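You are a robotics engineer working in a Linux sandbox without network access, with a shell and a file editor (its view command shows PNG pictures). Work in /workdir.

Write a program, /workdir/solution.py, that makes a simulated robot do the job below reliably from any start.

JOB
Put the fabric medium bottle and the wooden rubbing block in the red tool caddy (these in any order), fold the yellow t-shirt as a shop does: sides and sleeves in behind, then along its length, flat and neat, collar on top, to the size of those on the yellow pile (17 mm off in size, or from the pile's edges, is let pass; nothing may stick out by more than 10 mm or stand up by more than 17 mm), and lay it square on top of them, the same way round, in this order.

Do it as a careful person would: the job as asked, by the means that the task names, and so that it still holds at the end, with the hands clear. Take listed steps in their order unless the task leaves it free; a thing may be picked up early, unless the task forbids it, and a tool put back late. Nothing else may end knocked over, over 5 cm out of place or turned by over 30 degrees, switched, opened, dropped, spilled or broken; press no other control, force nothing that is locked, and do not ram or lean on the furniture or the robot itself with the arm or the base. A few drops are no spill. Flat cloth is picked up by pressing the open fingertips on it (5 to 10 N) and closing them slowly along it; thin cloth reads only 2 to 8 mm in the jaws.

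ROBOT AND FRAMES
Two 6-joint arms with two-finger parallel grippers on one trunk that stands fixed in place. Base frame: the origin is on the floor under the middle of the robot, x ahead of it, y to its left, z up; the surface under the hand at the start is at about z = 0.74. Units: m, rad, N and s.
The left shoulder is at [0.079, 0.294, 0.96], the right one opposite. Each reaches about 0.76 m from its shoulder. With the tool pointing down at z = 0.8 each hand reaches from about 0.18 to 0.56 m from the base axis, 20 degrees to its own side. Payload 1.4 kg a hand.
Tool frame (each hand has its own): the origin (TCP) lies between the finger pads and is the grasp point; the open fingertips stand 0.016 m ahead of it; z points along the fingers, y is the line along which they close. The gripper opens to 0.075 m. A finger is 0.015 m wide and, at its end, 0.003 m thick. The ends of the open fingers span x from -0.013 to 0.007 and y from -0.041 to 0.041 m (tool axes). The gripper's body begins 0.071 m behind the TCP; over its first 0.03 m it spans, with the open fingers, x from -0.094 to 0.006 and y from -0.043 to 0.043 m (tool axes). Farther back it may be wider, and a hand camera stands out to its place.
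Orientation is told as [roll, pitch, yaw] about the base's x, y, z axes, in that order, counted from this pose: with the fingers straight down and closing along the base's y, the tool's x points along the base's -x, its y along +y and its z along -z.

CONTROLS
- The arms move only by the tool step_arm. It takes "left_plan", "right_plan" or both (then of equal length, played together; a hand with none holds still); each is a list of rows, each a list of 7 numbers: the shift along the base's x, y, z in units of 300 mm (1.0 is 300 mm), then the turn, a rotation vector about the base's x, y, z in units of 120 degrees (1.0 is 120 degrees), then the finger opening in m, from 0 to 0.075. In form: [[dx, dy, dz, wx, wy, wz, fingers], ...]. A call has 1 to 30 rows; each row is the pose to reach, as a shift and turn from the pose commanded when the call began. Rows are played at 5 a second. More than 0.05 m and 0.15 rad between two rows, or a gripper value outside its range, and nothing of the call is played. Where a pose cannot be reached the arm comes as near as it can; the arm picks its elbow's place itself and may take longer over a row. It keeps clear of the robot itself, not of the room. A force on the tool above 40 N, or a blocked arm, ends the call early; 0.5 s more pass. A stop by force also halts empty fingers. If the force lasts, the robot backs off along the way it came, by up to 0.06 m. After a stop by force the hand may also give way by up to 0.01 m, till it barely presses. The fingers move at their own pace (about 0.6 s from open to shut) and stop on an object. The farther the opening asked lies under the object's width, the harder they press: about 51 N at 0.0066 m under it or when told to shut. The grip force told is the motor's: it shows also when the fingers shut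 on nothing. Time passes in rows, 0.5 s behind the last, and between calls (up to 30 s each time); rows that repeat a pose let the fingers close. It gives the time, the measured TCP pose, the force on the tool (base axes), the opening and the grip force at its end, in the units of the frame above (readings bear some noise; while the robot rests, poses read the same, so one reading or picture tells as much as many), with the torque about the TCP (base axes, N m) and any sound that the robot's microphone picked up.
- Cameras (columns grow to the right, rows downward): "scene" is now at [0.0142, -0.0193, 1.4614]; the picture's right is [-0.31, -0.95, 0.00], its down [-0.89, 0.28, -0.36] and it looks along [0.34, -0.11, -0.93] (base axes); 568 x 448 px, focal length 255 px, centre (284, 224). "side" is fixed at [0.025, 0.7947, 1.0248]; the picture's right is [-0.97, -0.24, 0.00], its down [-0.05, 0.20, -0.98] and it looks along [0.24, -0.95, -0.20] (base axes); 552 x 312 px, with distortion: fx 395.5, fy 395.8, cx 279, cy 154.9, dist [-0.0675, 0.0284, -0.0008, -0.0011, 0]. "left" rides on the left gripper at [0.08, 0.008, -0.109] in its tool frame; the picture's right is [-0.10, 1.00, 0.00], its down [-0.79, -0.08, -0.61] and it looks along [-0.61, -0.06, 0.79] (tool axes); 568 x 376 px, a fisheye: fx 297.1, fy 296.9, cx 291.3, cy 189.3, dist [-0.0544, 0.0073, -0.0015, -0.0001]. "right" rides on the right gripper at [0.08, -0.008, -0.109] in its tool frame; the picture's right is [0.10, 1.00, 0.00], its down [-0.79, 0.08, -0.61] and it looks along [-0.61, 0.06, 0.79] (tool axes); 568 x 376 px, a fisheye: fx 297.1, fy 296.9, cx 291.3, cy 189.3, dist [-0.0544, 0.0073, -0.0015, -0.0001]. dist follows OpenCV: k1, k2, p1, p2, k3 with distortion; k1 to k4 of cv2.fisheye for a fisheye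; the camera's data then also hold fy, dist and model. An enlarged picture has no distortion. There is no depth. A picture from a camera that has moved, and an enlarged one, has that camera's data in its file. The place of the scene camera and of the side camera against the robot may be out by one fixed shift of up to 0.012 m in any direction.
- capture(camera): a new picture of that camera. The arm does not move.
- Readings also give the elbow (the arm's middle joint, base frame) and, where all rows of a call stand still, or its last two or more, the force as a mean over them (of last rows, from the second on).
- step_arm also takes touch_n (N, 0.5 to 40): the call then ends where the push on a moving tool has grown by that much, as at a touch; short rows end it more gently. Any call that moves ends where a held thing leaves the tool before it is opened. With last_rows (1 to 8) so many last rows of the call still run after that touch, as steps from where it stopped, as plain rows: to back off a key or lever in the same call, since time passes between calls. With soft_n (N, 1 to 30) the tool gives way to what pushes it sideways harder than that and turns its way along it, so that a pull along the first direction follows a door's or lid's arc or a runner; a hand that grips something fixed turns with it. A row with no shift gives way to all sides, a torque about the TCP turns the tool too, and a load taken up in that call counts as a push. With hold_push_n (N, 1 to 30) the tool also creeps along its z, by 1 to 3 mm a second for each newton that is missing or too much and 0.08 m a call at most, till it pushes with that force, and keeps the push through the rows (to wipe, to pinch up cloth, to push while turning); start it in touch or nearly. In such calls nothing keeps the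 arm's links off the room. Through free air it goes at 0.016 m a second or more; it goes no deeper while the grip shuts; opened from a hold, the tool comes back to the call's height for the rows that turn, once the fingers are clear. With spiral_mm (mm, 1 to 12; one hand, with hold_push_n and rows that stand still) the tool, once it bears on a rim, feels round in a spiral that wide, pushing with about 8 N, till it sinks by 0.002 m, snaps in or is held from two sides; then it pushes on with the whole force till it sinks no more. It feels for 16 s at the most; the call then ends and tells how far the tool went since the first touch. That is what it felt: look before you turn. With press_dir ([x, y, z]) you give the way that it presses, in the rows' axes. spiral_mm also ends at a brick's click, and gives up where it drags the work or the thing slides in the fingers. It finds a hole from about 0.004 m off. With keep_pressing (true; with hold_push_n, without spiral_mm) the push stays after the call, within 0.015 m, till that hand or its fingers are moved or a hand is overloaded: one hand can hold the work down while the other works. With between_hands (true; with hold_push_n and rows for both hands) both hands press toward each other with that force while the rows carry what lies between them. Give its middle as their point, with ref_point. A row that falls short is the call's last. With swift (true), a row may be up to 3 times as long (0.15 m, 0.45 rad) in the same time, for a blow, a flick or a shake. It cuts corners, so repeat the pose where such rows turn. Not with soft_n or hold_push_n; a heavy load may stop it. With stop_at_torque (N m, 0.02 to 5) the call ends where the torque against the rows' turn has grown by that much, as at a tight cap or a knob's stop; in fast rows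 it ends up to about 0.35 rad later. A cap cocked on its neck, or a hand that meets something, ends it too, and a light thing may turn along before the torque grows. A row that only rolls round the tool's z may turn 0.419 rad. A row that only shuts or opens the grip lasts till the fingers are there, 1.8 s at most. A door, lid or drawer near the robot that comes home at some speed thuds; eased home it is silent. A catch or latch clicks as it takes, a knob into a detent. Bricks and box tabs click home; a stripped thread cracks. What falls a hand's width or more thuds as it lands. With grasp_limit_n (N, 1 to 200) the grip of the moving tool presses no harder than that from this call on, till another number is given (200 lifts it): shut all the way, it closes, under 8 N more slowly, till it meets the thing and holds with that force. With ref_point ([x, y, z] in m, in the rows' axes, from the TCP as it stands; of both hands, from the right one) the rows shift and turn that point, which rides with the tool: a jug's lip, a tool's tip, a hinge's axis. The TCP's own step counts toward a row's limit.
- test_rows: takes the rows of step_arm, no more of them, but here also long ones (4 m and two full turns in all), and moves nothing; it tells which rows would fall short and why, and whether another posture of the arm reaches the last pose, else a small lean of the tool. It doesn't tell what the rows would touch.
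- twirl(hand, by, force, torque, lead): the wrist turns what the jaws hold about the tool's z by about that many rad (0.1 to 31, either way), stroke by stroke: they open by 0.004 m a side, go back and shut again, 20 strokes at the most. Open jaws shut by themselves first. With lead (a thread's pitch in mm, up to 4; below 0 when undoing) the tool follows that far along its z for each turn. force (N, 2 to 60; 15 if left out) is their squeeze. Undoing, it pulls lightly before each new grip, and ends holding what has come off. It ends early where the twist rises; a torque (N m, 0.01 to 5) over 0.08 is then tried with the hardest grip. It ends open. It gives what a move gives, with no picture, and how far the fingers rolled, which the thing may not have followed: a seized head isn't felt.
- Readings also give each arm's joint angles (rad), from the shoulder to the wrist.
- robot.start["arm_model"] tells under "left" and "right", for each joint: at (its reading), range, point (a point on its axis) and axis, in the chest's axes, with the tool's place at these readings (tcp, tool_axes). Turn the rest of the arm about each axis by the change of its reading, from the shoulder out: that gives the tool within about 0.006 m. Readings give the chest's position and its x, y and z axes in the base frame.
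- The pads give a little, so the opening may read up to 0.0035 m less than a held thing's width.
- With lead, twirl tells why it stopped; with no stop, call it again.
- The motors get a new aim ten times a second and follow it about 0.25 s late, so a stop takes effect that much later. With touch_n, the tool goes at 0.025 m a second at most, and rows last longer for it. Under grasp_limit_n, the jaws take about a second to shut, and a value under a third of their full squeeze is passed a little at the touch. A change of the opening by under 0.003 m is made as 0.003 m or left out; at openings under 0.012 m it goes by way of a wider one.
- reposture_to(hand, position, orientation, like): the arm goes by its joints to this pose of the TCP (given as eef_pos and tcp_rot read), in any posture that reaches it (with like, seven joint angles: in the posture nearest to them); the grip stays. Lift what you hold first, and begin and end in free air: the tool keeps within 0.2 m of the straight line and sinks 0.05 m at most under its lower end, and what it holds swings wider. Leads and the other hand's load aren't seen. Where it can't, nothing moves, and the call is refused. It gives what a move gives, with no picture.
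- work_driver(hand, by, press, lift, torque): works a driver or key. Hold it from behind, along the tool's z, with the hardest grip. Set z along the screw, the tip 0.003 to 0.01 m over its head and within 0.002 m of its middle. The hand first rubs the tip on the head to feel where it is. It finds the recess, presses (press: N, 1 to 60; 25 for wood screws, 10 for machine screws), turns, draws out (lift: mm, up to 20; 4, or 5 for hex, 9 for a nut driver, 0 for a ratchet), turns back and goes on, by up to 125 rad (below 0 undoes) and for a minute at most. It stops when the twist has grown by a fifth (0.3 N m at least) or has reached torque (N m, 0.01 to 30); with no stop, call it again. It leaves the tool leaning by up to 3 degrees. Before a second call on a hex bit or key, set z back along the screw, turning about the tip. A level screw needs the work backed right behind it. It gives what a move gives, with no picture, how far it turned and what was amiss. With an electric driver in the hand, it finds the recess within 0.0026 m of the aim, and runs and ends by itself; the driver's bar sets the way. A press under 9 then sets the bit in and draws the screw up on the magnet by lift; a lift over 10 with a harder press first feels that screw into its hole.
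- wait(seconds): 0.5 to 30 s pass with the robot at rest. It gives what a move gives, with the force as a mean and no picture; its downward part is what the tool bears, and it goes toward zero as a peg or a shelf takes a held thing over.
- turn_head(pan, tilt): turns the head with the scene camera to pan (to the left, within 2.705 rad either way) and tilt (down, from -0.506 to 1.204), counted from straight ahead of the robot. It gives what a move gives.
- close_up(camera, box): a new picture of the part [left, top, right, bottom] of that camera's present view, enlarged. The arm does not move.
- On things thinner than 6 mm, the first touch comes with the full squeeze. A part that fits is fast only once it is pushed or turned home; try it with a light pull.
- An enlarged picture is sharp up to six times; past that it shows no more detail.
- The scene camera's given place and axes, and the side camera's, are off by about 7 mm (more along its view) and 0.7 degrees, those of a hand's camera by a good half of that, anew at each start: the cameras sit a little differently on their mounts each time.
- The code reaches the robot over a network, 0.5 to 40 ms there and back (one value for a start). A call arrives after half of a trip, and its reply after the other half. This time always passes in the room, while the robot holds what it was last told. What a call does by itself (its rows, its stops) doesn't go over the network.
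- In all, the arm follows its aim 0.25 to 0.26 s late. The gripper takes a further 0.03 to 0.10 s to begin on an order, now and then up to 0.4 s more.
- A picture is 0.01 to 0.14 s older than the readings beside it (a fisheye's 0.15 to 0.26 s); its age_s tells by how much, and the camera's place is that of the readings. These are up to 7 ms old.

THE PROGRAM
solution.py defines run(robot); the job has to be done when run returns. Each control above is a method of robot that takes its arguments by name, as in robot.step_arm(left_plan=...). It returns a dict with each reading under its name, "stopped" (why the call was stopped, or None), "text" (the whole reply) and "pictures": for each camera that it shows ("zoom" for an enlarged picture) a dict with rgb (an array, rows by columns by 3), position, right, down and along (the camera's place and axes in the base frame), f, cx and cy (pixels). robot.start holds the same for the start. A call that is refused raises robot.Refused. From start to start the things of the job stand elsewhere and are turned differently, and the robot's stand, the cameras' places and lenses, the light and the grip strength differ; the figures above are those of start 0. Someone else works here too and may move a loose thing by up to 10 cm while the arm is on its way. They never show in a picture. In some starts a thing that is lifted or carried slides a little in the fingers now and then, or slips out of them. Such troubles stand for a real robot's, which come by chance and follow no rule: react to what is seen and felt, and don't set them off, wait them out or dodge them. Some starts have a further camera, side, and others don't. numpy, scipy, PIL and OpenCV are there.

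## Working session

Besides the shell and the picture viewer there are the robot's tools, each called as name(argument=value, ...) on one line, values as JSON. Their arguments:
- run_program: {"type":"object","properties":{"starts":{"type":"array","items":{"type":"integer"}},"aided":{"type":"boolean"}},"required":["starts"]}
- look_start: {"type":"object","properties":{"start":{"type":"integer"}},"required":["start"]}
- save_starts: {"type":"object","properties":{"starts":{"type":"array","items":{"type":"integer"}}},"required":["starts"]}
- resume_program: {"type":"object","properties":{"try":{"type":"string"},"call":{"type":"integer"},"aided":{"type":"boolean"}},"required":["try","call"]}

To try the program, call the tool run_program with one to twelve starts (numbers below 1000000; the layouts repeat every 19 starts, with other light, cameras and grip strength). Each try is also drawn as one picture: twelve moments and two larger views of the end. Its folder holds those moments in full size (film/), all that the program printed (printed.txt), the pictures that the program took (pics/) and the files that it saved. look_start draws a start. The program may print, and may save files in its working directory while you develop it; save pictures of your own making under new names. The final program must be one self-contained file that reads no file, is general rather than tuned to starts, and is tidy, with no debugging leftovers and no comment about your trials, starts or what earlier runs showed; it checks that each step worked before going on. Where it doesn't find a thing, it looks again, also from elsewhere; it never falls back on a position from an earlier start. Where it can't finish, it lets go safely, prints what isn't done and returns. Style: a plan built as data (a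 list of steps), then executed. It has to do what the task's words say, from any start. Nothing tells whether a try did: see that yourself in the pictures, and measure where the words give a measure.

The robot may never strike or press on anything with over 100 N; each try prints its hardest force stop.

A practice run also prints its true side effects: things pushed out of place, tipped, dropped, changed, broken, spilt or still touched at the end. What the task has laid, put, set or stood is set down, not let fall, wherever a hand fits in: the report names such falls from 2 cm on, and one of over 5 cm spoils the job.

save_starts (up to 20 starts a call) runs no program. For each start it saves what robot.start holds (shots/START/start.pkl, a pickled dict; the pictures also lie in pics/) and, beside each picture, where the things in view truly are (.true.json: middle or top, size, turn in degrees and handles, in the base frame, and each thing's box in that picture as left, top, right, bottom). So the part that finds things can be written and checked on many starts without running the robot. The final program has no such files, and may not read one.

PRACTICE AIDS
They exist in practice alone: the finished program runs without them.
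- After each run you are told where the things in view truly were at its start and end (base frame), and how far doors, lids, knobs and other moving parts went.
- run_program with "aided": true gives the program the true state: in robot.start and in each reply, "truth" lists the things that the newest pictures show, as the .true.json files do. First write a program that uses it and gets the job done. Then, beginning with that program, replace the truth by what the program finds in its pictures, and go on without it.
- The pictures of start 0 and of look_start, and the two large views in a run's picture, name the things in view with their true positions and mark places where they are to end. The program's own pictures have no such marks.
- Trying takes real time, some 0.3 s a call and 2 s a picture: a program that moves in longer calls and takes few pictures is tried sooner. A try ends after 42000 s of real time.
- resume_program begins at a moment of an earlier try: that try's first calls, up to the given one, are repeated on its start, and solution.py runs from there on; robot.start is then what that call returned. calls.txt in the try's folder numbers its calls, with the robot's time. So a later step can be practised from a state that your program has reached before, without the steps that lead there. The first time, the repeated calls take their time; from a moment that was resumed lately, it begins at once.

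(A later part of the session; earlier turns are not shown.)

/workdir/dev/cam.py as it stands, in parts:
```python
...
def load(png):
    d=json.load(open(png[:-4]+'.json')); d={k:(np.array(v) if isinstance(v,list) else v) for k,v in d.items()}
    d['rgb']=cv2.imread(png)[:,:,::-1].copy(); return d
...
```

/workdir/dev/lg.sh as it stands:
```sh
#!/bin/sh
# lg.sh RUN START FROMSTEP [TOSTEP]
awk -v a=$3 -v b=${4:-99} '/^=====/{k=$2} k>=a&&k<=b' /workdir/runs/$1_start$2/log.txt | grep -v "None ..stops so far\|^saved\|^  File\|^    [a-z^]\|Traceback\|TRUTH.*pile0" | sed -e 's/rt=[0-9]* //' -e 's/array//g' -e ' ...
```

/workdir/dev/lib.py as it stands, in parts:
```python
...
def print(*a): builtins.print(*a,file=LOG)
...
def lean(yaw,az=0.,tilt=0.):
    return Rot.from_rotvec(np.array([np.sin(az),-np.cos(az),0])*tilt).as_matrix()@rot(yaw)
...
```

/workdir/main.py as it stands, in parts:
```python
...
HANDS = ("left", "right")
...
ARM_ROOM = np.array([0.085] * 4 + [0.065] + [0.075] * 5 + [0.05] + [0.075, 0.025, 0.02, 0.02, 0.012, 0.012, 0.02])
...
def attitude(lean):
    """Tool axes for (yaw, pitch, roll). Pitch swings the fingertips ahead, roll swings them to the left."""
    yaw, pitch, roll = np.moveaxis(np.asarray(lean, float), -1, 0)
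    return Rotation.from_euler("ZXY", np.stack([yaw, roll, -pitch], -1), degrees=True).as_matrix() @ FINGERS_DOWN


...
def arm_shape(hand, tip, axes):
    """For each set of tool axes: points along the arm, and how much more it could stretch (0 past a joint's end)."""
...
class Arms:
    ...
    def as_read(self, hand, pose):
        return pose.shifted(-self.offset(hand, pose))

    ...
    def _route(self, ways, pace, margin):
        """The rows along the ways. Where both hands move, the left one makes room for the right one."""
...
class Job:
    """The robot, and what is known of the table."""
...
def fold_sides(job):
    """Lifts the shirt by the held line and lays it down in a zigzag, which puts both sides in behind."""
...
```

```bash
cd /workdir; cat > dev/an80.py <<'E'
import sys,pickle; sys.path[:0]=['/workdir/dev','/workdir']
import main as M
from main import *
np.set_printoptions(precision=3,suppress=True,linewidth=190)
for rs in sys.argv[1:]:
    st=pickle.load(open(f'/workdir/runs/{rs}/state4.pkl','rb')); job=M.Job.__new__(M.Job); job.__dict__.update(st); arms=job.arms
    print('==',rs,{h:(arms.aim[h].tip,arms.aim[h].lean.round()) for h in HANDS}, 'elbows',arms.reading['left_elbow'],arms.reading['right_elbow'])
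    class Stop(Exception): pass
    def carry(job,ways,pace):
        rows=arms._route(ways,pace,.005)
        for k,row in enumerate(rows):
            sh={h:arm_shape(h,arms.as_read(h,row[h]).tip,attitude([row[h].lean]))[0][0] for h in HANDS}
            g=np.linalg.norm(sh['left'][:,None]-sh['right'],axis=2)-ARM_ROOM-ARM_ROOM[:,None]; i,j=np.unravel_index(g.argmin(),g.shape)
            if g.min()<.02: print(k,row['left'].tip,row['left'].lean.round(),row['right'].tip,row['right'].lean.round(),'gap',round(g.min(),3),i,j,sh['left'][i],sh['right'][j])
        arms.aim.update(rows[-1]); print('--')
    M.carry_cloth=carry
    def stop(*a,**k): raise Stop
    arms.settle=stop
    try: M.fold_sides(job)
    except Stop: pass
E
python3 dev/an80.py 036_start40 036_start12 036_start7 035_start2; W=170 dev/lg.sh 036 40 3 4 | grep "carry\|grip<\|TEST"
```

```text
== 036_start40 {'left': (array([ 0.262, -0.115,  0.751]), array([ -1.,   0., -10.])), 'right': (array([ 0.62 , -0.133,  0.742]), array([-5., 29.,  1.]))} elbows [0.1681, 0.122, 1.1452] [0.3069, -0.2128, 1.0649]
5 [ 0.273 -0.074  0.878] [-2.  0. -7.] [ 0.641 -0.096  0.876] [-5. 39.  4.] gap 0.018 11 7 [ 0.297 -0.041  1.064] [ 0.381 -0.164  1.142]
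6 [ 0.276 -0.065  0.9  ] [-2.  0. -6.] [ 0.645 -0.088  0.899] [-6. 41.  7.] gap 0.015 11 7 [ 0.3   -0.035  1.086] [ 0.374 -0.165  1.154]
7 [ 0.279 -0.056  0.922] [-2.  0. -6.] [ 0.648 -0.08   0.921] [-6. 45.  7.] gap 0.006 11 7 [ 0.303 -0.029  1.109] [ 0.365 -0.161  1.164]
8 [ 0.282 -0.046  0.944] [-2.  2. -8.] [ 0.652 -0.072  0.943] [-6. 49.  7.] gap 0.007 17 8 [ 0.336 -0.059  1.139] [ 0.4   -0.135  1.165]
9 [ 0.284 -0.037  0.966] [ -3.   2. -10.] [ 0.655 -0.064  0.965] [-6. 53.  7.] gap 0.006 17 8 [ 0.341 -0.042  1.161] [ 0.391 -0.129  1.173]
10 [ 0.287 -0.028  0.988] [-3.  0. -7.] [ 0.659 -0.056  0.987] [-6. 53. 15.] gap 0.006 17 8 [ 0.351 -0.046  1.179] [ 0.388 -0.14   1.186]
11 [ 0.29  -0.019  1.01 ] [-3.  2. -9.] [ 0.663 -0.048  1.009] [-6. 59. 12.] gap 0.009 17 8 [ 0.349 -0.029  1.205] [ 0.378 -0.127  1.191]
12 [ 0.293 -0.01   1.032] [-3.  8. -8.] [ 0.666 -0.039  1.032] [-1. 63.  9.] gap 0.007 14 7 [ 0.299 -0.067  1.151] [ 0.33  -0.151  1.201]
13 [ 0.296 -0.001  1.054] [ -3.   8. -13.] [ 0.67  -0.031  1.054] [-1. 67. 12.] gap 0.009 14 8 [ 0.303 -0.048  1.179] [ 0.366 -0.126  1.203]
14 [0.298 0.009 1.076] [ -3.  14. -13.] [ 0.673 -0.023  1.076] [-1. 71. 15.] gap 0.012 14 8 [ 0.295 -0.039  1.201] [ 0.361 -0.123  1.208]
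--
0 [0.3   0.006 1.092] [ -4.  12. -18.] [ 0.676 -0.027  1.092] [-2. 72. 18.] gap 0.019 14 8 [ 0.301 -0.03   1.223] [ 0.359 -0.128  1.214]
1 [ 0.299 -0.006  1.087] [ -4.  14. -16.] [ 0.675 -0.039  1.087] [-3. 70. 19.] gap 0.016 14 8 [ 0.296 -0.048  1.215] [ 0.361 -0.136  1.217]
2 [ 0.298 -0.018  1.081] [ -4.  14. -16.] [ 0.674 -0.051  1.081] [-4. 67. 19.] gap 0.016 14 8 [ 0.294 -0.058  1.21 ] [ 0.364 -0.145  1.219]
3 [ 0.297 -0.031  1.076] [ -4.  12. -17.] [ 0.673 -0.063  1.076] [-4. 65. 20.] gap 0.014 14 7 [ 0.297 -0.07   1.204] [ 0.322 -0.175  1.22 ]
4 [ 0.296 -0.043  1.07 ] [ -4.  12. -20.] [ 0.672 -0.076  1.07 ] [-5. 66. 11.] gap 0.006 14 7 [ 0.296 -0.074  1.201] [ 0.322 -0.17   1.219]
5 [ 0.295 -0.055  1.065] [ -4.  10. -18.] [ 0.671 -0.088  1.065] [-6. 62. 18.] gap 0.006 14 7 [ 0.298 -0.092  1.193] [ 0.325 -0.186  1.222]
6 [ 0.294 -0.067  1.059] [ -4.   4. -27.] [ 0.669 -0.1    1.059] [-7. 63.  9.] gap 0.005 14 8 [ 0.309 -0.085  1.192] [ 0.37 -0.16  1.22]
7 [ 0.292 -0.086  1.048] [ -4.   8. -21.] [ 0.668 -0.119  1.048] [-7. 57. 15.] gap 0.006 14 7 [ 0.299 -0.115  1.178] [ 0.332 -0.201  1.222]
8 [ 0.29  -0.105  1.036] [ -4.  10. -21.] [ 0.666 -0.138  1.036] [-7. 55. 12.] gap 0.006 14 7 [ 0.294 -0.133  1.167] [ 0.336 -0.208  1.22 ]
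9 [ 0.289 -0.124  1.025] [ -4.   6. -24.] [ 0.665 -0.156  1.025] [-7. 53.  9.] gap 0.006 14 7 [ 0.299 -0.146  1.156] [ 0.34  -0.216  1.218]
10 [ 0.287 -0.143  1.013] [ -4.   2. -24.] [ 0.663 -0.175  1.013] [-7. 51.  6.] gap 0.005 14 7 [ 0.305 -0.167  1.143] [ 0.345 -0.222  1.215]
11 [ 0.285 -0.161  1.002] [  2.   0. -24.] [ 0.661 -0.194  1.002] [-7. 47.  9.] gap 0.011 14 6 [ 0.31  -0.182  1.13 ] [ 0.305 -0.249  1.212]
12 [ 0.284 -0.18   0.99 ] [  2.  -4. -27.] [ 0.66  -0.213  0.99 ] [-7. 47.  0.] gap 0.004 14 4 [ 0.315 -0.195  1.118] [ 0.259 -0.257  1.15 ]
13 [ 0.282 -0.199  0.979] [  2.  -6. -30.] [ 0.658 -0.232  0.979] [-7. 45.  0.] gap 0.006 14 4 [ 0.316 -0.208  1.106] [ 0.261 -0.265  1.149]
14 [ 0.281 -0.216  0.966] [  2.  -8. -33.] [ 0.656 -0.252  0.966] [-7. 41.  6.] gap 0.006 14 3 [ 0.318 -0.218  1.093] [ 0.23  -0.284  1.107]
15 [ 0.279 -0.233  0.953] [  2. -10. -36.] [ 0.654 -0.272  0.953] [-7. 39.  6.] gap 0.004 14 3 [ 0.319 -0.229  1.08 ] [ 0.233 -0.291  1.104]
16 [ 0.278 -0.25   0.941] [  8. -12. -33.] [ 0.653 -0.293  0.941] [-7. 39.  0.] gap 0.003 14 3 [ 0.322 -0.247  1.064] [ 0.233 -0.292  1.105]
17 [ 0.276 -0.267  0.928] [  8. -14. -36.] [ 0.651 -0.313  0.928] [-7. 37.  0.] gap 0.002 14 3 [ 0.323 -0.258  1.05 ] [ 0.237 -0.299  1.1  ]
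18 [ 0.275 -0.284  0.915] [  8. -16. -39.] [ 0.649 -0.333  0.915] [-7. 35.  0.] gap 0.002 14 3 [ 0.324 -0.269  1.036] [ 0.242 -0.307  1.094]
--
0 [ 0.275 -0.278  0.915] [  6. -15. -42.] [ 0.65  -0.326  0.915] [-7. 36.  0.] gap 0.008 14 3 [ 0.322 -0.259  1.037] [ 0.239 -0.304  1.098]
1 [ 0.276 -0.271  0.915] [  4. -15. -41.] [ 0.65  -0.32   0.915] [-7. 35.  3.] gap 0.005 14 3 [ 0.322 -0.256  1.038] [ 0.242 -0.305  1.094]
2 [ 0.276 -0.265  0.915] [  8. -14. -34.] [ 0.651 -0.313  0.915] [-7. 36.  0.] gap 0.006 14 3 [ 0.324 -0.259  1.037] [ 0.24  -0.3    1.097]
3 [ 0.277 -0.258  0.915] [ 12. -13. -31.] [ 0.651 -0.307  0.915] [-7. 35.  3.] gap 0.005 14 3 [ 0.325 -0.255  1.036] [ 0.243 -0.301  1.093]
4 [ 0.278 -0.252  0.915] [ 10. -13. -30.] [ 0.652 -0.3    0.915] [-7. 36.  0.] gap 0.006 14 3 [ 0.324 -0.251  1.037] [ 0.241 -0.295  1.096]
5 [ 0.278 -0.245  0.915] [  2. -10. -33.] [ 0.652 -0.294  0.915] [-7. 37.  0.] gap 0.004 14 3 [ 0.318 -0.247  1.04 ] [ 0.238 -0.293  1.099]
6 [ 0.279 -0.23   0.898] [  2. -10. -28.] [ 0.654 -0.277  0.898] [-7. 35.  0.] gap 0.003 14 3 [ 0.32  -0.243  1.022] [ 0.246 -0.286  1.089]
7 [ 0.281 -0.216  0.882] [  2.  -4. -24.] [ 0.655 -0.26   0.882] [-7. 35.  0.] gap 0.006 14 3 [ 0.311 -0.235  1.007] [ 0.248 -0.28   1.086]
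8 [ 0.282 -0.201  0.865] [ -4.   0. -22.] [ 0.657 -0.243  0.865] [-7. 35.  0.] gap 0.008 11 3 [ 0.309 -0.123  1.038] [ 0.25  -0.274  1.082]
9 [ 0.283 -0.186  0.848] [ -4.   0. -20.] [ 0.658 -0.226  0.848] [-7. 33.  3.] gap 0.013 11 3 [ 0.309 -0.113  1.024] [ 0.257 -0.27   1.071]
--
== 036_start12 {'left': (array([ 0.213, -0.153,  0.752]), array([ -0.,  -6., -19.])), 'right': (array([ 0.568, -0.153,  0.741]), array([-2., 25., -0.]))} elbows [0.1539, 0.1031, 1.1341] [0.2891, -0.225, 1.1048]
2 [ 0.216 -0.14   0.809] [ -1.  -6. -18.] [ 0.577 -0.145  0.808] [-2. 25. -0.] gap 0.017 11 3 [ 0.258 -0.094  0.984] [ 0.238 -0.238  1.086]
3 [ 0.22  -0.128  0.83 ] [ -1.  -6. -16.] [ 0.582 -0.136  0.829] [-3. 25. -0.] gap 0.008 11 3 [ 0.263 -0.087  1.006] [ 0.24  -0.235  1.083]
4 [ 0.224 -0.117  0.85 ] [ -1.  -6. -18.] [ 0.586 -0.126  0.849] [-3. 25. -0.] gap 0.01 11 3 [ 0.268 -0.071  1.025] [ 0.243 -0.231  1.077]
5 [ 0.228 -0.106  0.871] [ -2.  -6. -14.] [ 0.591 -0.117  0.87 ] [-3. 27.  3.] gap 0.006 11 3 [ 0.272 -0.073  1.049] [ 0.239 -0.232  1.083]
6 [ 0.232 -0.095  0.892] [ -2.  -6. -13.] [ 0.596 -0.108  0.891] [-4. 31.  3.] gap 0.007 14 3 [ 0.264 -0.162  1.008] [ 0.232 -0.23   1.09 ]
7 [ 0.236 -0.083  0.912] [ -2.  -8. -11.] [ 0.6   -0.098  0.912] [-4. 33.  6.] gap 0.007 14 3 [ 0.271 -0.153  1.025] [ 0.228 -0.23   1.094]
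8 [ 0.24  -0.072  0.933] [ -3.  -6. -13.] [ 0.605 -0.089  0.932] [-4. 37.  6.] gap 0.009 14 3 [ 0.272 -0.139  1.049] [ 0.223 -0.228  1.099]
9 [ 0.244 -0.061  0.954] [ -3.  -6. -12.] [ 0.61  -0.08   0.953] [-4. 39.  9.] gap 0.006 17 7 [ 0.324 -0.085  1.138] [ 0.351 -0.169  1.188]
10 [ 0.248 -0.05   0.974] [ -3.   0. -14.] [ 0.614 -0.07   0.974] [-5. 45.  6.] gap 0.005 17 7 [ 0.31  -0.066  1.169] [ 0.34  -0.158  1.194]
11 [ 0.252 -0.038  0.995] [-3. -2. -9.] [ 0.619 -0.061  0.994] [-5. 45. 15.] gap 0.006 17 8 [ 0.321 -0.069  1.185] [ 0.381 -0.149  1.2  ]
12 [ 0.256 -0.027  1.015] [ -4.   4. -11.] [ 0.624 -0.052  1.015] [-5. 53.  9.] gap 0.005 17 8 [ 0.306 -0.051  1.215] [ 0.368 -0.129  1.204]
13 [ 0.26  -0.016  1.036] [ -4.   0. -16.] [ 0.629 -0.043  1.036] [-6. 53. 18.] gap 0.013 14 7 [ 0.284 -0.076  1.161] [ 0.323 -0.162  1.213]
14 [ 0.264 -0.005  1.057] [ -4.   6. -15.] [ 0.633 -0.033  1.057] [ 0. 57. 18.] gap 0.016 14 7 [ 0.277 -0.067  1.184] [ 0.319 -0.163  1.218]
16 [0.272 0.018 1.098] [ -5.  10. -21.] [ 0.643 -0.015  1.098] [-1. 69. 15.] gap 0.02 14 8 [ 0.279 -0.028  1.234] [ 0.348 -0.119  1.221]
17 [0.272 0.018 1.098] [ -5.  10. -21.] [ 0.643 -0.015  1.098] [-1. 69. 15.] gap 0.02 14 8 [ 0.279 -0.028  1.234] [ 0.348 -0.119  1.221]
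18 [0.272 0.018 1.098] [ -5.  10. -21.] [ 0.643 -0.015  1.098] [-1. 69. 15.] gap 0.02 14 8 [ 0.279 -0.028  1.234] [ 0.348 -0.119  1.221]
19 [0.272 0.018 1.098] [ -5.  10. -21.] [ 0.643 -0.015  1.098] [-1. 69. 15.] gap 0.02 14 8 [ 0.279 -0.028  1.234] [ 0.348 -0.119  1.221]
--
0 [0.271 0.006 1.092] [ -5.  10. -21.] [ 0.642 -0.027  1.092] [-1. 67. 16.] gap 0.018 14 8 [ 0.278 -0.041  1.228] [ 0.35  -0.128  1.223]
1 [ 0.27  -0.006  1.087] [ -5.   7. -21.] [ 0.641 -0.039  1.087] [-2. 64. 17.] gap 0.015 14 8 [ 0.281 -0.054  1.222] [ 0.352 -0.137  1.226]
2 [ 0.269 -0.018  1.081] [ -5.   7. -21.] [ 0.64  -0.051  1.081] [-3. 62. 15.] gap 0.009 14 7 [ 0.28  -0.066  1.216] [ 0.312 -0.165  1.225]
3 [ 0.268 -0.031  1.076] [ -5.   7. -21.] [ 0.638 -0.063  1.076] [-4. 60. 15.] gap 0.007 14 7 [ 0.279 -0.078  1.21 ] [ 0.314 -0.173  1.227]
4 [ 0.267 -0.043  1.07 ] [ -5.  11. -24.] [ 0.637 -0.075  1.07 ] [-5. 60. 10.] gap 0.006 14 7 [ 0.271 -0.082  1.209] [ 0.315 -0.171  1.226]
5 [ 0.266 -0.055  1.065] [ -5.  10. -24.] [ 0.636 -0.087  1.065] [-6. 57. 11.] gap 0.005 14 7 [ 0.27  -0.095  1.203] [ 0.317 -0.179  1.227]
6 [ 0.265 -0.067  1.059] [ -5.   4. -27.] [ 0.635 -0.099  1.059] [-7. 55. 12.] gap 0.004 14 7 [ 0.28  -0.102  1.196] [ 0.32  -0.187  1.228]
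7 [ 0.263 -0.086  1.048] [ -5.   6. -27.] [ 0.634 -0.118  1.048] [-7. 53.  9.] gap 0.003 14 7 [ 0.274 -0.12   1.186] [ 0.323 -0.194  1.227]
8 [ 0.261 -0.105  1.036] [  1.  -2. -21.] [ 0.632 -0.137  1.036] [-7. 47. 15.] gap 0.004 14 7 [ 0.289 -0.151  1.165] [ 0.332 -0.216  1.226]
9 [ 0.26  -0.124  1.025] [  1.  -6. -24.] [ 0.63  -0.156  1.025] [-7. 45. 12.] gap 0.005 14 6 [ 0.294 -0.165  1.152] [ 0.29  -0.236  1.222]
10 [ 0.258 -0.143  1.013] [  1. -10. -27.] [ 0.629 -0.175  1.013] [-7. 45.  6.] gap 0.006 14 6 [ 0.298 -0.178  1.139] [ 0.291 -0.237  1.221]
11 [ 0.256 -0.161  1.002] [  7. -14. -27.] [ 0.627 -0.194  1.002] [-7. 43.  3.] gap 0.006 14 4 [ 0.305 -0.192  1.124] [ 0.248 -0.253  1.159]
12 [ 0.255 -0.18   0.99 ] [  7. -22. -33.] [ 0.625 -0.213  0.99 ] [-7. 39.  6.] gap 0.011 14 3 [ 0.313 -0.201  1.107] [ 0.22  -0.271  1.115]
13 [ 0.253 -0.199  0.979] [  7. -26. -39.] [ 0.624 -0.232  0.979] [-7. 37.  6.] gap 0.01 14 3 [ 0.315 -0.211  1.094] [ 0.223 -0.277  1.113]
14 [ 0.252 -0.216  0.966] [  7. -26. -42.] [ 0.622 -0.252  0.966] [-7. 35.  6.] gap 0.006 14 3 [ 0.312 -0.221  1.083] [ 0.225 -0.284  1.112]
15 [ 0.25  -0.233  0.953] [  7. -32. -42.] [ 0.62  -0.272  0.953] [-7. 33.  3.] gap 0.002 14 3 [ 0.317 -0.243  1.062] [ 0.231 -0.288  1.106]
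16 [ 0.249 -0.25   0.941] [  7. -28. -42.] [ 0.618 -0.292  0.941] [-7. 33.  0.] gap -0.001 14 3 [ 0.31  -0.257  1.055] [ 0.229 -0.292  1.109]
17 [ 0.247 -0.267  0.928] [  7. -28. -45.] [ 0.617 -0.312  0.928] [-7. 31.  0.] gap -0.004 14 3 [ 0.307 -0.268  1.043] [ 0.233 -0.299  1.105]
18 [ 0.246 -0.284  0.915] [  7. -30. -48.] [ 0.615 -0.332  0.915] [-7. 29.  0.] gap -0.003 14 3 [ 0.307 -0.28   1.028] [ 0.238 -0.306  1.099]
--
0 [ 0.246 -0.279  0.915] [ 12. -39. -51.] [ 0.615 -0.327  0.915] [-7. 28.  0.] gap 0.008 14 3 [ 0.317 -0.271  1.019] [ 0.241 -0.304  1.096]
1 [ 0.247 -0.274  0.915] [ 10. -32. -48.] [ 0.616 -0.323  0.915] [-7. 30.  0.] gap 0.007 14 3 [ 0.31  -0.268  1.027] [ 0.235 -0.302  1.102]
2 [ 0.247 -0.269  0.915] [  9. -31. -48.] [ 0.616 -0.318  0.915] [-7. 30.  0.] gap 0.004 14 3 [ 0.31  -0.264  1.028] [ 0.237 -0.301  1.1  ]
3 [ 0.247 -0.265  0.915] [ 13. -34. -45.] [ 0.617 -0.313  0.915] [-7. 29.  0.] gap 0.007 14 3 [ 0.315 -0.261  1.024] [ 0.24  -0.299  1.097]
4 [ 0.248 -0.26   0.915] [ 12. -33. -42.] [ 0.617 -0.308  0.915] [-7. 28.  3.] gap 0.006 14 3 [ 0.315 -0.263  1.024] [ 0.241 -0.301  1.096]
5 [ 0.248 -0.255  0.915] [ 10. -30. -42.] [ 0.617 -0.303  0.915] [-7. 30.  0.] gap 0.007 14 3 [ 0.312 -0.258  1.027] [ 0.237 -0.296  1.101]
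6 [ 0.249 -0.25   0.915] [  9. -31. -42.] [ 0.618 -0.298  0.915] [-7. 30.  0.] gap 0.006 14 3 [ 0.314 -0.256  1.026] [ 0.239 -0.294  1.098]
7 [ 0.249 -0.245  0.915] [  7. -26. -42.] [ 0.618 -0.294  0.915] [-7. 29.  3.] gap -0.0 14 3 [ 0.308 -0.25   1.031] [ 0.24  -0.296  1.097]
8 [ 0.25  -0.23   0.898] [  7. -24. -34.] [ 0.62  -0.276  0.898] [-7. 29.  0.] gap 0.006 14 3 [ 0.309 -0.249  1.014] [ 0.242 -0.286  1.094]
9 [ 0.252 -0.216  0.882] [  7. -18. -27.] [ 0.621 -0.259  0.882] [-7. 27.  3.] gap 0.004 14 3 [ 0.304 -0.248  0.999] [ 0.249 -0.283  1.085]
10 [ 0.253 -0.201  0.865] [  1. -14. -28.] [ 0.623 -0.242  0.865] [-7. 27.  0.] gap 0.003 14 3 [ 0.297 -0.236  0.987] [ 0.252 -0.273  1.078]
11 [ 0.254 -0.186  0.848] [ -5.  -8. -26.] [ 0.624 -0.225  0.848] [-7. 27.  0.] gap 0.005 14 3 [ 0.285 -0.228  0.975] [ 0.255 -0.267  1.073]
12 [ 0.256 -0.171  0.831] [ -5.  -6. -24.] [ 0.626 -0.208  0.831] [-7. 27.  0.] gap 0.009 11 3 [ 0.302 -0.111  1.   ] [ 0.257 -0.26   1.067]
--
== 036_start7 {'left': (array([ 0.234, -0.069,  0.751]), array([  0.,   0., -10.])), 'right': (array([ 0.604, -0.07 ,  0.742]), array([-3., 31.,  1.]))} elbows [0.158, 0.134, 1.1591] [0.2981, -0.1841, 1.0592]
3 [ 0.245 -0.054  0.833] [-1.  0. -9.] [ 0.618 -0.06   0.833] [-4. 35.  4.] gap 0.018 11 3 [ 0.278 -0.04   1.018] [ 0.245 -0.21   1.06 ]
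4 [ 0.249 -0.048  0.855] [-1.  0. -8.] [ 0.623 -0.056  0.855] [-4. 37.  7.] gap 0.019 11 7 [ 0.283 -0.037  1.04 ] [ 0.382 -0.145  1.123]
5 [ 0.253 -0.042  0.877] [-1.  0. -7.] [ 0.628 -0.053  0.877] [-5. 41.  7.] gap 0.008 11 7 [ 0.287 -0.033  1.062] [ 0.374 -0.143  1.135]
6 [ 0.257 -0.036  0.899] [ -2.   0. -12.] [ 0.633 -0.049  0.899] [-5. 45.  4.] gap 0.005 17 7 [ 0.328 -0.058  1.093] [ 0.368 -0.136  1.141]
7 [ 0.262 -0.03   0.922] [-2.  4. -9.] [ 0.638 -0.045  0.921] [-5. 45. 10.] gap 0.005 17 7 [ 0.318 -0.064  1.119] [ 0.366 -0.145  1.153]
8 [ 0.266 -0.024  0.944] [ -2.   4. -11.] [ 0.643 -0.042  0.943] [-6. 49. 10.] gap 0.006 17 7 [ 0.325 -0.05   1.142] [ 0.359 -0.143  1.161]
9 [ 0.27  -0.018  0.966] [ -3.   4. -13.] [ 0.648 -0.038  0.965] [-6. 53.  9.] gap 0.009 17 8 [ 0.331 -0.035  1.164] [ 0.395 -0.117  1.16 ]
10 [ 0.274 -0.012  0.988] [-3.  4. -7.] [ 0.653 -0.034  0.987] [-1. 53. 15.] gap 0.008 17 8 [ 0.334 -0.052  1.183] [ 0.395 -0.135  1.173]
11 [ 0.278 -0.006  1.01 ] [ -3.   8. -12.] [ 0.658 -0.03   1.01 ] [-7. 57. 18.] gap 0.005 14 7 [ 0.296 -0.077  1.135] [ 0.345 -0.149  1.184]
12 [ 0.283 -0.     1.032] [ -4.   4. -20.] [ 0.663 -0.027  1.032] [-1. 63. 12.] gap 0.006 14 7 [ 0.309 -0.053  1.162] [ 0.339 -0.146  1.188]
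13 [0.287 0.006 1.054] [ -4.   6. -19.] [ 0.668 -0.023  1.054] [-2. 67. 15.] gap 0.006 14 8 [ 0.309 -0.048  1.185] [ 0.377 -0.122  1.188]
14 [0.291 0.012 1.076] [ -4.  14. -19.] [ 0.673 -0.019  1.076] [-2. 73. 12.] gap 0.008 14 7 [ 0.298 -0.042  1.211] [ 0.331 -0.138  1.192]
15 [0.295 0.018 1.098] [ -5.  16. -18.] [ 0.678 -0.016  1.098] [-2. 79.  9.] gap 0.012 14 7 [ 0.299 -0.038  1.233] [ 0.329 -0.131  1.19 ]
16 [0.295 0.018 1.098] [ -5.  16. -18.] [ 0.678 -0.016  1.098] [-2. 79.  9.] gap 0.012 14 7 [ 0.299 -0.038  1.233] [ 0.329 -0.131  1.19 ]
17 [0.295 0.018 1.098] [ -5.  16. -18.] [ 0.678 -0.016  1.098] [-2. 79.  9.] gap 0.012 14 7 [ 0.299 -0.038  1.233] [ 0.329 -0.131  1.19 ]
18 [0.295 0.018 1.098] [ -5.  16. -18.] [ 0.678 -0.016  1.098] [-2. 79.  9.] gap 0.012 14 7 [ 0.299 -0.038  1.233] [ 0.329 -0.131  1.19 ]
--
0 [0.294 0.006 1.092] [ -5.  16. -18.] [ 0.676 -0.028  1.092] [-3. 76. 11.] gap 0.007 14 7 [ 0.297 -0.049  1.228] [ 0.329 -0.14   1.195]
1 [ 0.293 -0.006  1.087] [ -5.  13. -22.] [ 0.675 -0.04   1.087] [-4. 73. 12.] gap 0.007 14 7 [ 0.301 -0.054  1.224] [ 0.33  -0.148  1.199]
2 [ 0.292 -0.018  1.081] [ -5.  15. -25.] [ 0.674 -0.052  1.081] [-5. 72.  8.] gap 0.006 14 7 [ 0.296 -0.057  1.222] [ 0.33 -0.15  1.2 ]
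3 [ 0.291 -0.031  1.076] [ -5.  13. -29.] [ 0.673 -0.064  1.076] [-6. 70. 10.] gap 0.008 14 7 [ 0.3   -0.062  1.218] [ 0.332 -0.159  1.203]
4 [ 0.29  -0.043  1.07 ] [ -5.  17. -23.] [ 0.672 -0.076  1.07 ] [-1. 65. 12.] gap 0.007 14 7 [ 0.29  -0.087  1.21 ] [ 0.335 -0.178  1.209]
5 [ 0.289 -0.055  1.065] [ -5.  18. -27.] [ 0.671 -0.088  1.065] [-1. 64.  7.] gap 0.007 14 7 [ 0.285 -0.091  1.208] [ 0.336 -0.179  1.209]
6 [ 0.288 -0.067  1.059] [ -5.  16. -33.] [ 0.67  -0.1    1.059] [-8. 63.  9.] gap 0.007 14 7 [ 0.289 -0.088  1.204] [ 0.337 -0.178  1.207]
7 [ 0.286 -0.086  1.048] [ -5.  14. -30.] [ 0.668 -0.119  1.048] [-8. 57. 15.] gap 0.006 14 7 [ 0.29  -0.115  1.191] [ 0.342 -0.199  1.211]
8 [ 0.284 -0.105  1.036] [ -5.  10. -39.] [ 0.667 -0.138  1.036] [-8. 57.  6.] gap 0.007 14 7 [ 0.296 -0.113  1.18 ] [ 0.345 -0.198  1.207]
9 [ 0.283 -0.124  1.025] [ -5.   4. -39.] [ 0.665 -0.157  1.025] [-8. 53.  9.] gap 0.006 14 7 [ 0.305 -0.134  1.165] [ 0.35  -0.214  1.208]
10 [ 0.281 -0.143  1.013] [ -5.  14. -39.] [ 0.664 -0.176  1.013] [-8. 51.  6.] gap 0.004 14 6 [ 0.284 -0.15   1.16 ] [ 0.307 -0.234  1.207]
11 [ 0.279 -0.161  1.002] [  1.   6. -42.] [ 0.662 -0.195  1.002] [-8. 49.  3.] gap 0.004 14 6 [ 0.295 -0.161  1.145] [ 0.311 -0.239  1.204]
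12 [ 0.278 -0.18   0.99 ] [  7. -12. -36.] [ 0.66  -0.214  0.99 ] [-8. 47.  3.] gap 0.004 14 7 [ 0.326 -0.195  1.119] [ 0.362 -0.24   1.2  ]
13 [ 0.276 -0.199  0.979] [  7. -20. -39.] [ 0.659 -0.233  0.979] [-8. 45.  0.] gap 0.011 14 4 [ 0.335 -0.211  1.1  ] [ 0.267 -0.264  1.143]
14 [ 0.275 -0.216  0.966] [  1. -10. -48.] [ 0.657 -0.253  0.966] [-8. 41.  6.] gap 0.005 14 3 [ 0.316 -0.209  1.098] [ 0.233 -0.283  1.103]
15 [ 0.273 -0.233  0.953] [  7. -20. -42.] [ 0.655 -0.273  0.953] [-8. 39.  6.] gap 0.004 14 3 [ 0.329 -0.239  1.076] [ 0.237 -0.29   1.1  ]
16 [ 0.272 -0.25   0.941] [  7. -20. -42.] [ 0.653 -0.293  0.941] [-8. 39.  0.] gap -0.001 14 3 [ 0.327 -0.256  1.063] [ 0.237 -0.291  1.1  ]
17 [ 0.27  -0.267  0.928] [  7. -22. -45.] [ 0.651 -0.313  0.928] [-8. 37.  0.] gap -0.002 14 3 [ 0.327 -0.268  1.049] [ 0.241 -0.298  1.096]
18 [ 0.269 -0.284  0.915] [  7. -22. -48.] [ 0.65  -0.333  0.915] [-8. 35.  3.] gap -0.004 14 3 [ 0.324 -0.279  1.037] [ 0.244 -0.309  1.091]
--
0 [ 0.269 -0.279  0.915] [  6. -21. -51.] [ 0.65  -0.329  0.915] [-8. 36.  3.] gap 0.004 14 3 [ 0.323 -0.269  1.037] [ 0.239 -0.306  1.097]
1 [ 0.27  -0.274  0.915] [ 10. -24. -48.] [ 0.651 -0.324  0.915] [-8. 36.  2.] gap 0.007 14 3 [ 0.328 -0.267  1.035] [ 0.242 -0.304  1.095]
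2 [ 0.27  -0.269  0.915] [  9. -24. -48.] [ 0.651 -0.319  0.915] [-8. 36.  2.] gap 0.004 14 3 [ 0.328 -0.263  1.035] [ 0.244 -0.302  1.092]
3 [ 0.27  -0.265  0.915] [  7. -25. -48.] [ 0.651 -0.314  0.915] [-8. 35.  4.] gap 0.007 14 3 [ 0.331 -0.261  1.033] [ 0.245 -0.303  1.091]
4 [ 0.271 -0.26   0.915] [ 12. -22. -42.] [ 0.652 -0.309  0.915] [-8. 36.  1.] gap 0.006 14 3 [ 0.329 -0.261  1.036] [ 0.242 -0.298  1.095]
5 [ 0.271 -0.255  0.915] [ 10. -26. -45.] [ 0.652 -0.304  0.915] [-8. 36.  1.] gap 0.01 14 3 [ 0.333 -0.254  1.033] [ 0.244 -0.296  1.092]
6 [ 0.272 -0.25   0.915] [  9. -25. -45.] [ 0.653 -0.299  0.915] [-8. 36.  3.] gap 0.01 14 3 [ 0.333 -0.251  1.033] [ 0.245 -0.297  1.091]
7 [ 0.272 -0.245  0.915] [  7. -20. -42.] [ 0.653 -0.295  0.915] [-8. 37.  0.] gap 0.006 14 3 [ 0.328 -0.251  1.037] [ 0.242 -0.292  1.094]
8 [ 0.273 -0.23   0.898] [  7. -20. -37.] [ 0.655 -0.277  0.898] [-8. 35.  3.] gap 0.01 14 3 [ 0.331 -0.246  1.019] [ 0.248 -0.289  1.086]
9 [ 0.275 -0.216  0.882] [  7. -14. -30.] [ 0.656 -0.26   0.882] [-8. 35.  0.] gap 0.006 14 3 [ 0.326 -0.245  1.005] [ 0.252 -0.279  1.08 ]
10 [ 0.276 -0.201  0.865] [  1.  -8. -28.] [ 0.658 -0.243  0.865] [-8. 35.  0.] gap 0.004 14 3 [ 0.316 -0.238  0.992] [ 0.254 -0.273  1.075]
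11 [ 0.277 -0.186  0.848] [ -5.  -4. -26.] [ 0.659 -0.226  0.848] [-8. 35.  0.] gap 0.006 14 3 [ 0.309 -0.231  0.978] [ 0.257 -0.266  1.069]
12 [ 0.279 -0.171  0.831] [ -5.   0. -24.] [ 0.661 -0.209  0.831] [-8. 35.  0.] gap 0.007 11 3 [ 0.313 -0.112  1.005] [ 0.26  -0.26   1.062]
--
== 035_start2 {'left': (array([ 0.262, -0.132,  0.751]), array([ -1.,  -4., -13.])), 'right': (array([ 0.626, -0.135,  0.742]), array([-7., 31.,  0.]))} elbows [0.1781, 0.113, 1.131] [0.307, -0.2131, 1.0659]
3 [ 0.268 -0.107  0.831] [ -1.  -4. -11.] [ 0.64  -0.118  0.833] [-8. 37.  0.] gap 0.017 10 6 [ 0.302 -0.058  1.087] [ 0.352 -0.183  1.132]
4 [ 0.271 -0.096  0.854] [ -1.  -4. -10.] [ 0.643 -0.109  0.855] [-8. 37.  6.] gap 0.019 11 7 [ 0.31  -0.058  1.036] [ 0.391 -0.173  1.13 ]
5 [ 0.273 -0.086  0.876] [-2. -4. -9.] [ 0.647 -0.101  0.877] [-8. 41.  6.] gap 0.008 11 7 [ 0.313 -0.051  1.059] [ 0.381 -0.167  1.143]
6 [ 0.276 -0.075  0.898] [ -2.  -4. -14.] [ 0.65  -0.092  0.899] [-9. 45.  3.] gap 0.009 17 8 [ 0.353 -0.073  1.087] [ 0.417 -0.136  1.139]
7 [ 0.279 -0.065  0.92 ] [ -2.  -2. -16.] [ 0.654 -0.084  0.921] [-9. 49.  3.] gap 0.006 17 8 [ 0.351 -0.055  1.112] [ 0.407 -0.13   1.149]
8 [ 0.282 -0.055  0.942] [ -2.  -2. -12.] [ 0.657 -0.075  0.943] [-9. 49. 12.] gap 0.007 17 8 [ 0.354 -0.057  1.134] [ 0.402 -0.142  1.164]
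9 [ 0.284 -0.044  0.965] [ -3.  -2. -12.] [ 0.661 -0.067  0.965] [-9. 51. 15.] gap 0.006 17 8 [ 0.358 -0.05   1.156] [ 0.397 -0.141  1.174]
10 [ 0.287 -0.034  0.987] [ -3.  -2. -14.] [ 0.665 -0.058  0.987] [-4. 57.  9.] gap 0.008 17 8 [ 0.363 -0.033  1.178] [ 0.388 -0.133  1.181]
11 [ 0.29  -0.024  1.009] [ -3.   2. -10.] [ 0.668 -0.05   1.01 ] [-4. 59. 15.] gap 0.01 14 7 [ 0.31  -0.083  1.128] [ 0.339 -0.159  1.194]
12 [ 0.293 -0.013  1.031] [ -4.   2. -15.] [ 0.672 -0.041  1.032] [-4. 63. 15.] gap 0.005 14 8 [ 0.313 -0.062  1.156] [ 0.377 -0.129  1.196]
13 [ 0.296 -0.003  1.054] [ -4.   6. -17.] [ 0.675 -0.033  1.054] [-5. 67. 18.] gap 0.006 14 8 [ 0.309 -0.047  1.182] [ 0.37  -0.126  1.201]
14 [0.298 0.007 1.076] [ -4.  10. -22.] [ 0.679 -0.024  1.076] [-5. 75. 12.] gap 0.007 14 8 [ 0.305 -0.025  1.21 ] [ 0.362 -0.109  1.198]
15 [0.301 0.018 1.098] [ -4.  12. -21.] [ 0.682 -0.015  1.098] [-5. 79. 18.] gap 0.015 14 8 [ 0.305 -0.016  1.232] [ 0.358 -0.107  1.2  ]
16 [0.301 0.018 1.098] [ -4.  12. -21.] [ 0.682 -0.015  1.098] [-5. 79. 18.] gap 0.015 14 8 [ 0.305 -0.016  1.232] [ 0.358 -0.107  1.2  ]
17 [0.301 0.018 1.098] [ -4.  12. -21.] [ 0.682 -0.015  1.098] [-5. 79. 18.] gap 0.015 14 8 [ 0.305 -0.016  1.232] [ 0.358 -0.107  1.2  ]
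18 [0.301 0.018 1.098] [ -4.  12. -21.] [ 0.682 -0.015  1.098] [-5. 79. 18.] gap 0.015 14 8 [ 0.305 -0.016  1.232] [ 0.358 -0.107  1.2  ]
--
0 [0.3   0.007 1.093] [ -4.  10. -21.] [ 0.681 -0.026  1.093] [-6. 77. 19.] gap 0.01 14 8 [ 0.307 -0.027  1.227] [ 0.359 -0.115  1.203]
1 [ 0.299 -0.003  1.088] [ -4.  10. -22.] [ 0.68  -0.037  1.088] [-7. 75. 16.] gap 0.006 14 8 [ 0.306 -0.036  1.222] [ 0.361 -0.12   1.206]
2 [ 0.298 -0.014  1.083] [ -4.  12. -22.] [ 0.68  -0.047  1.083] [-7. 73. 17.] gap 0.008 14 8 [ 0.301 -0.045  1.217] [ 0.362 -0.128  1.209]
3 [ 0.297 -0.024  1.079] [ -4.  12. -22.] [ 0.679 -0.058  1.079] [-8. 71. 15.] gap 0.006 14 8 [ 0.3   -0.055  1.213] [ 0.364 -0.132  1.211]
4 [ 0.297 -0.035  1.074] [ -4.  12. -23.] [ 0.678 -0.068  1.074] [-9. 69. 16.] gap 0.006 14 8 [ 0.299 -0.064  1.208] [ 0.366 -0.14   1.213]
5 [ 0.296 -0.046  1.069] [ -4.  10. -23.] [ 0.677 -0.079  1.069] [-4. 67. 10.] gap 0.007 14 7 [ 0.302 -0.074  1.203] [ 0.325 -0.173  1.217]
6 [ 0.295 -0.056  1.064] [ -4.   4. -27.] [ 0.676 -0.09   1.064] [-4. 65. 11.] gap 0.006 14 8 [ 0.312 -0.079  1.198] [ 0.371 -0.159  1.218]
7 [ 0.294 -0.067  1.059] [ -4.   2. -27.] [ 0.675 -0.1    1.059] [-5. 63. 12.] gap 0.006 14 8 [ 0.315 -0.089  1.193] [ 0.374 -0.167  1.219]
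8 [ 0.292 -0.086  1.048] [  2.   6. -30.] [ 0.673 -0.119  1.048] [-11.  61.  12.] gap 0.006 14 7 [ 0.308 -0.096  1.183] [ 0.332 -0.188  1.217]
9 [ 0.29  -0.105  1.036] [ -4.  12. -24.] [ 0.672 -0.138  1.036] [-5. 57.  9.] gap 0.005 14 7 [ 0.292 -0.13   1.17 ] [ 0.338 -0.205  1.217]
10 [ 0.289 -0.124  1.025] [ -4.   8. -30.] [ 0.67  -0.157  1.025] [-11.  55.   9.] gap 0.005 14 7 [ 0.299 -0.136  1.161] [ 0.342 -0.209  1.214]
11 [ 0.287 -0.143  1.013] [  2.   4. -30.] [ 0.668 -0.176  1.013] [-11.  53.   6.] gap 0.004 14 7 [ 0.306 -0.153  1.148] [ 0.347 -0.216  1.211]
12 [ 0.285 -0.161  1.002] [ -4.   0. -27.] [ 0.667 -0.195  1.002] [-11.  49.   9.] gap 0.003 14 6 [ 0.309 -0.183  1.134] [ 0.306 -0.244  1.21 ]
13 [ 0.284 -0.18   0.99 ] [  2.  -4. -30.] [ 0.665 -0.214  0.99 ] [-11.  49.   3.] gap 0.007 14 4 [ 0.317 -0.192  1.121] [ 0.258 -0.257  1.151]
14 [ 0.282 -0.199  0.979] [  2.  -6. -33.] [ 0.663 -0.233  0.979] [-11.  45.   6.] gap 0.005 14 4 [ 0.318 -0.205  1.109] [ 0.265 -0.268  1.146]
15 [ 0.281 -0.216  0.966] [  2.  -8. -36.] [ 0.662 -0.253  0.966] [-11.  43.   6.] gap 0.007 14 3 [ 0.32  -0.216  1.096] [ 0.229 -0.281  1.107]
16 [ 0.279 -0.233  0.953] [  8. -12. -33.] [ 0.66  -0.273  0.953] [-11.  41.   6.] gap 0.006 14 3 [ 0.326 -0.235  1.079] [ 0.232 -0.288  1.105]
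17 [ 0.278 -0.25   0.941] [  8. -14. -36.] [ 0.658 -0.293  0.941] [-11.  39.   6.] gap 0.005 14 3 [ 0.327 -0.246  1.065] [ 0.236 -0.296  1.101]
18 [ 0.276 -0.267  0.928] [  8. -16. -39.] [ 0.656 -0.313  0.928] [-11.  39.   0.] gap 0.005 14 3 [ 0.328 -0.257  1.051] [ 0.237 -0.297  1.1  ]
19 [ 0.275 -0.284  0.915] [  8. -16. -42.] [ 0.654 -0.333  0.915] [-11.  37.   0.] gap 0.001 14 3 [ 0.325 -0.267  1.039] [ 0.242 -0.304  1.094]
--
0 [ 0.275 -0.278  0.915] [  6. -16. -42.] [ 0.655 -0.328  0.915] [-11.  38.   0.] gap 0.008 14 3 [ 0.326 -0.264  1.039] [ 0.239 -0.302  1.098]
1 [ 0.276 -0.273  0.915] [ 10. -17. -39.] [ 0.655 -0.322  0.915] [-11.  37.   0.] gap 0.005 14 3 [ 0.328 -0.26   1.038] [ 0.242 -0.3    1.094]
2 [ 0.276 -0.267  0.915] [  9. -13. -39.] [ 0.656 -0.317  0.915] [-11.  38.   0.] gap 0.006 14 3 [ 0.322 -0.255  1.041] [ 0.238 -0.298  1.099]
3 [ 0.277 -0.262  0.915] [  7. -15. -39.] [ 0.656 -0.311  0.915] [-11.  38.   0.] gap 0.005 14 3 [ 0.327 -0.252  1.039] [ 0.242 -0.296  1.094]
4 [ 0.277 -0.256  0.915] [ 11. -15. -33.] [ 0.657 -0.306  0.915] [-11.  37.   3.] gap 0.006 14 3 [ 0.33  -0.254  1.038] [ 0.244 -0.298  1.092]
5 [ 0.278 -0.251  0.915] [  9. -14. -33.] [ 0.657 -0.3    0.915] [-11.  38.   0.] gap 0.005 14 3 [ 0.327 -0.25   1.039] [ 0.242 -0.292  1.094]
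6 [ 0.278 -0.245  0.915] [  8. -12. -33.] [ 0.658 -0.294  0.915] [-11.  37.   3.] gap 0.002 14 3 [ 0.325 -0.246  1.04 ] [ 0.244 -0.294  1.092]
7 [ 0.279 -0.23   0.898] [  2. -12. -31.] [ 0.659 -0.277  0.898] [-11.  37.   0.] gap 0.004 14 3 [ 0.325 -0.242  1.024] [ 0.247 -0.284  1.087]
8 [ 0.281 -0.216  0.882] [  2.  -6. -27.] [ 0.661 -0.26   0.882] [-11.  37.   0.] gap 0.005 14 3 [ 0.316 -0.234  1.009] [ 0.249 -0.278  1.084]
9 [ 0.282 -0.201  0.865] [ -4.  -4. -25.] [ 0.662 -0.243  0.865] [-11.  37.   0.] gap 0.009 14 3 [ 0.311 -0.227  0.993] [ 0.251 -0.271  1.079]
10 [ 0.283 -0.186  0.848] [ -4.  -4. -20.] [ 0.664 -0.226  0.848] [-11.  35.   3.] gap 0.009 11 3 [ 0.326 -0.12   1.023] [ 0.257 -0.268  1.069]
--
#78 t=86.7 grip<pinch n=1 L p=[ 0.4349 -0.1642 0.7478] e=[ 6 -6 6] lean=[-6 34 -4] F=[1.1, -4.9, 7.4] w=0.0034 g=20.2
#80 t=88.3 move<carry_cloth n=4 L p=[ 0.3851 -0.0962 0.7503] e=[-3 3 -5] lean=[-6 32 -8] F=[4.3, -6.6, -3.5] w=0.0034 g=19.7
#96 t=109.4 grip<pinch n=1 L p=[ 0.293 -0.1303 0.743 ] e=[-2 2 6] lean=[-1 -1 -1] F=[-3.6, 7.1, 7.9] w=0.0041 g=8.9
#98 t=110.4 move<carry_cloth n=2 L p=[ 0.2602 -0.1043 0.7495] e=[-1 11 -1] lean=[-2 0 -8] F=[2.4, -4.0, -2.1] w=0.004 g=8.3
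#108 t=124.3 grip<pinch n=1 R p=[ 0.6269 -0.1289 0.7478] e=[7 4 6] lean=[-5 30 1] F=[6.1, 2.8, 9.3] w=0.0048 g=8.2
```

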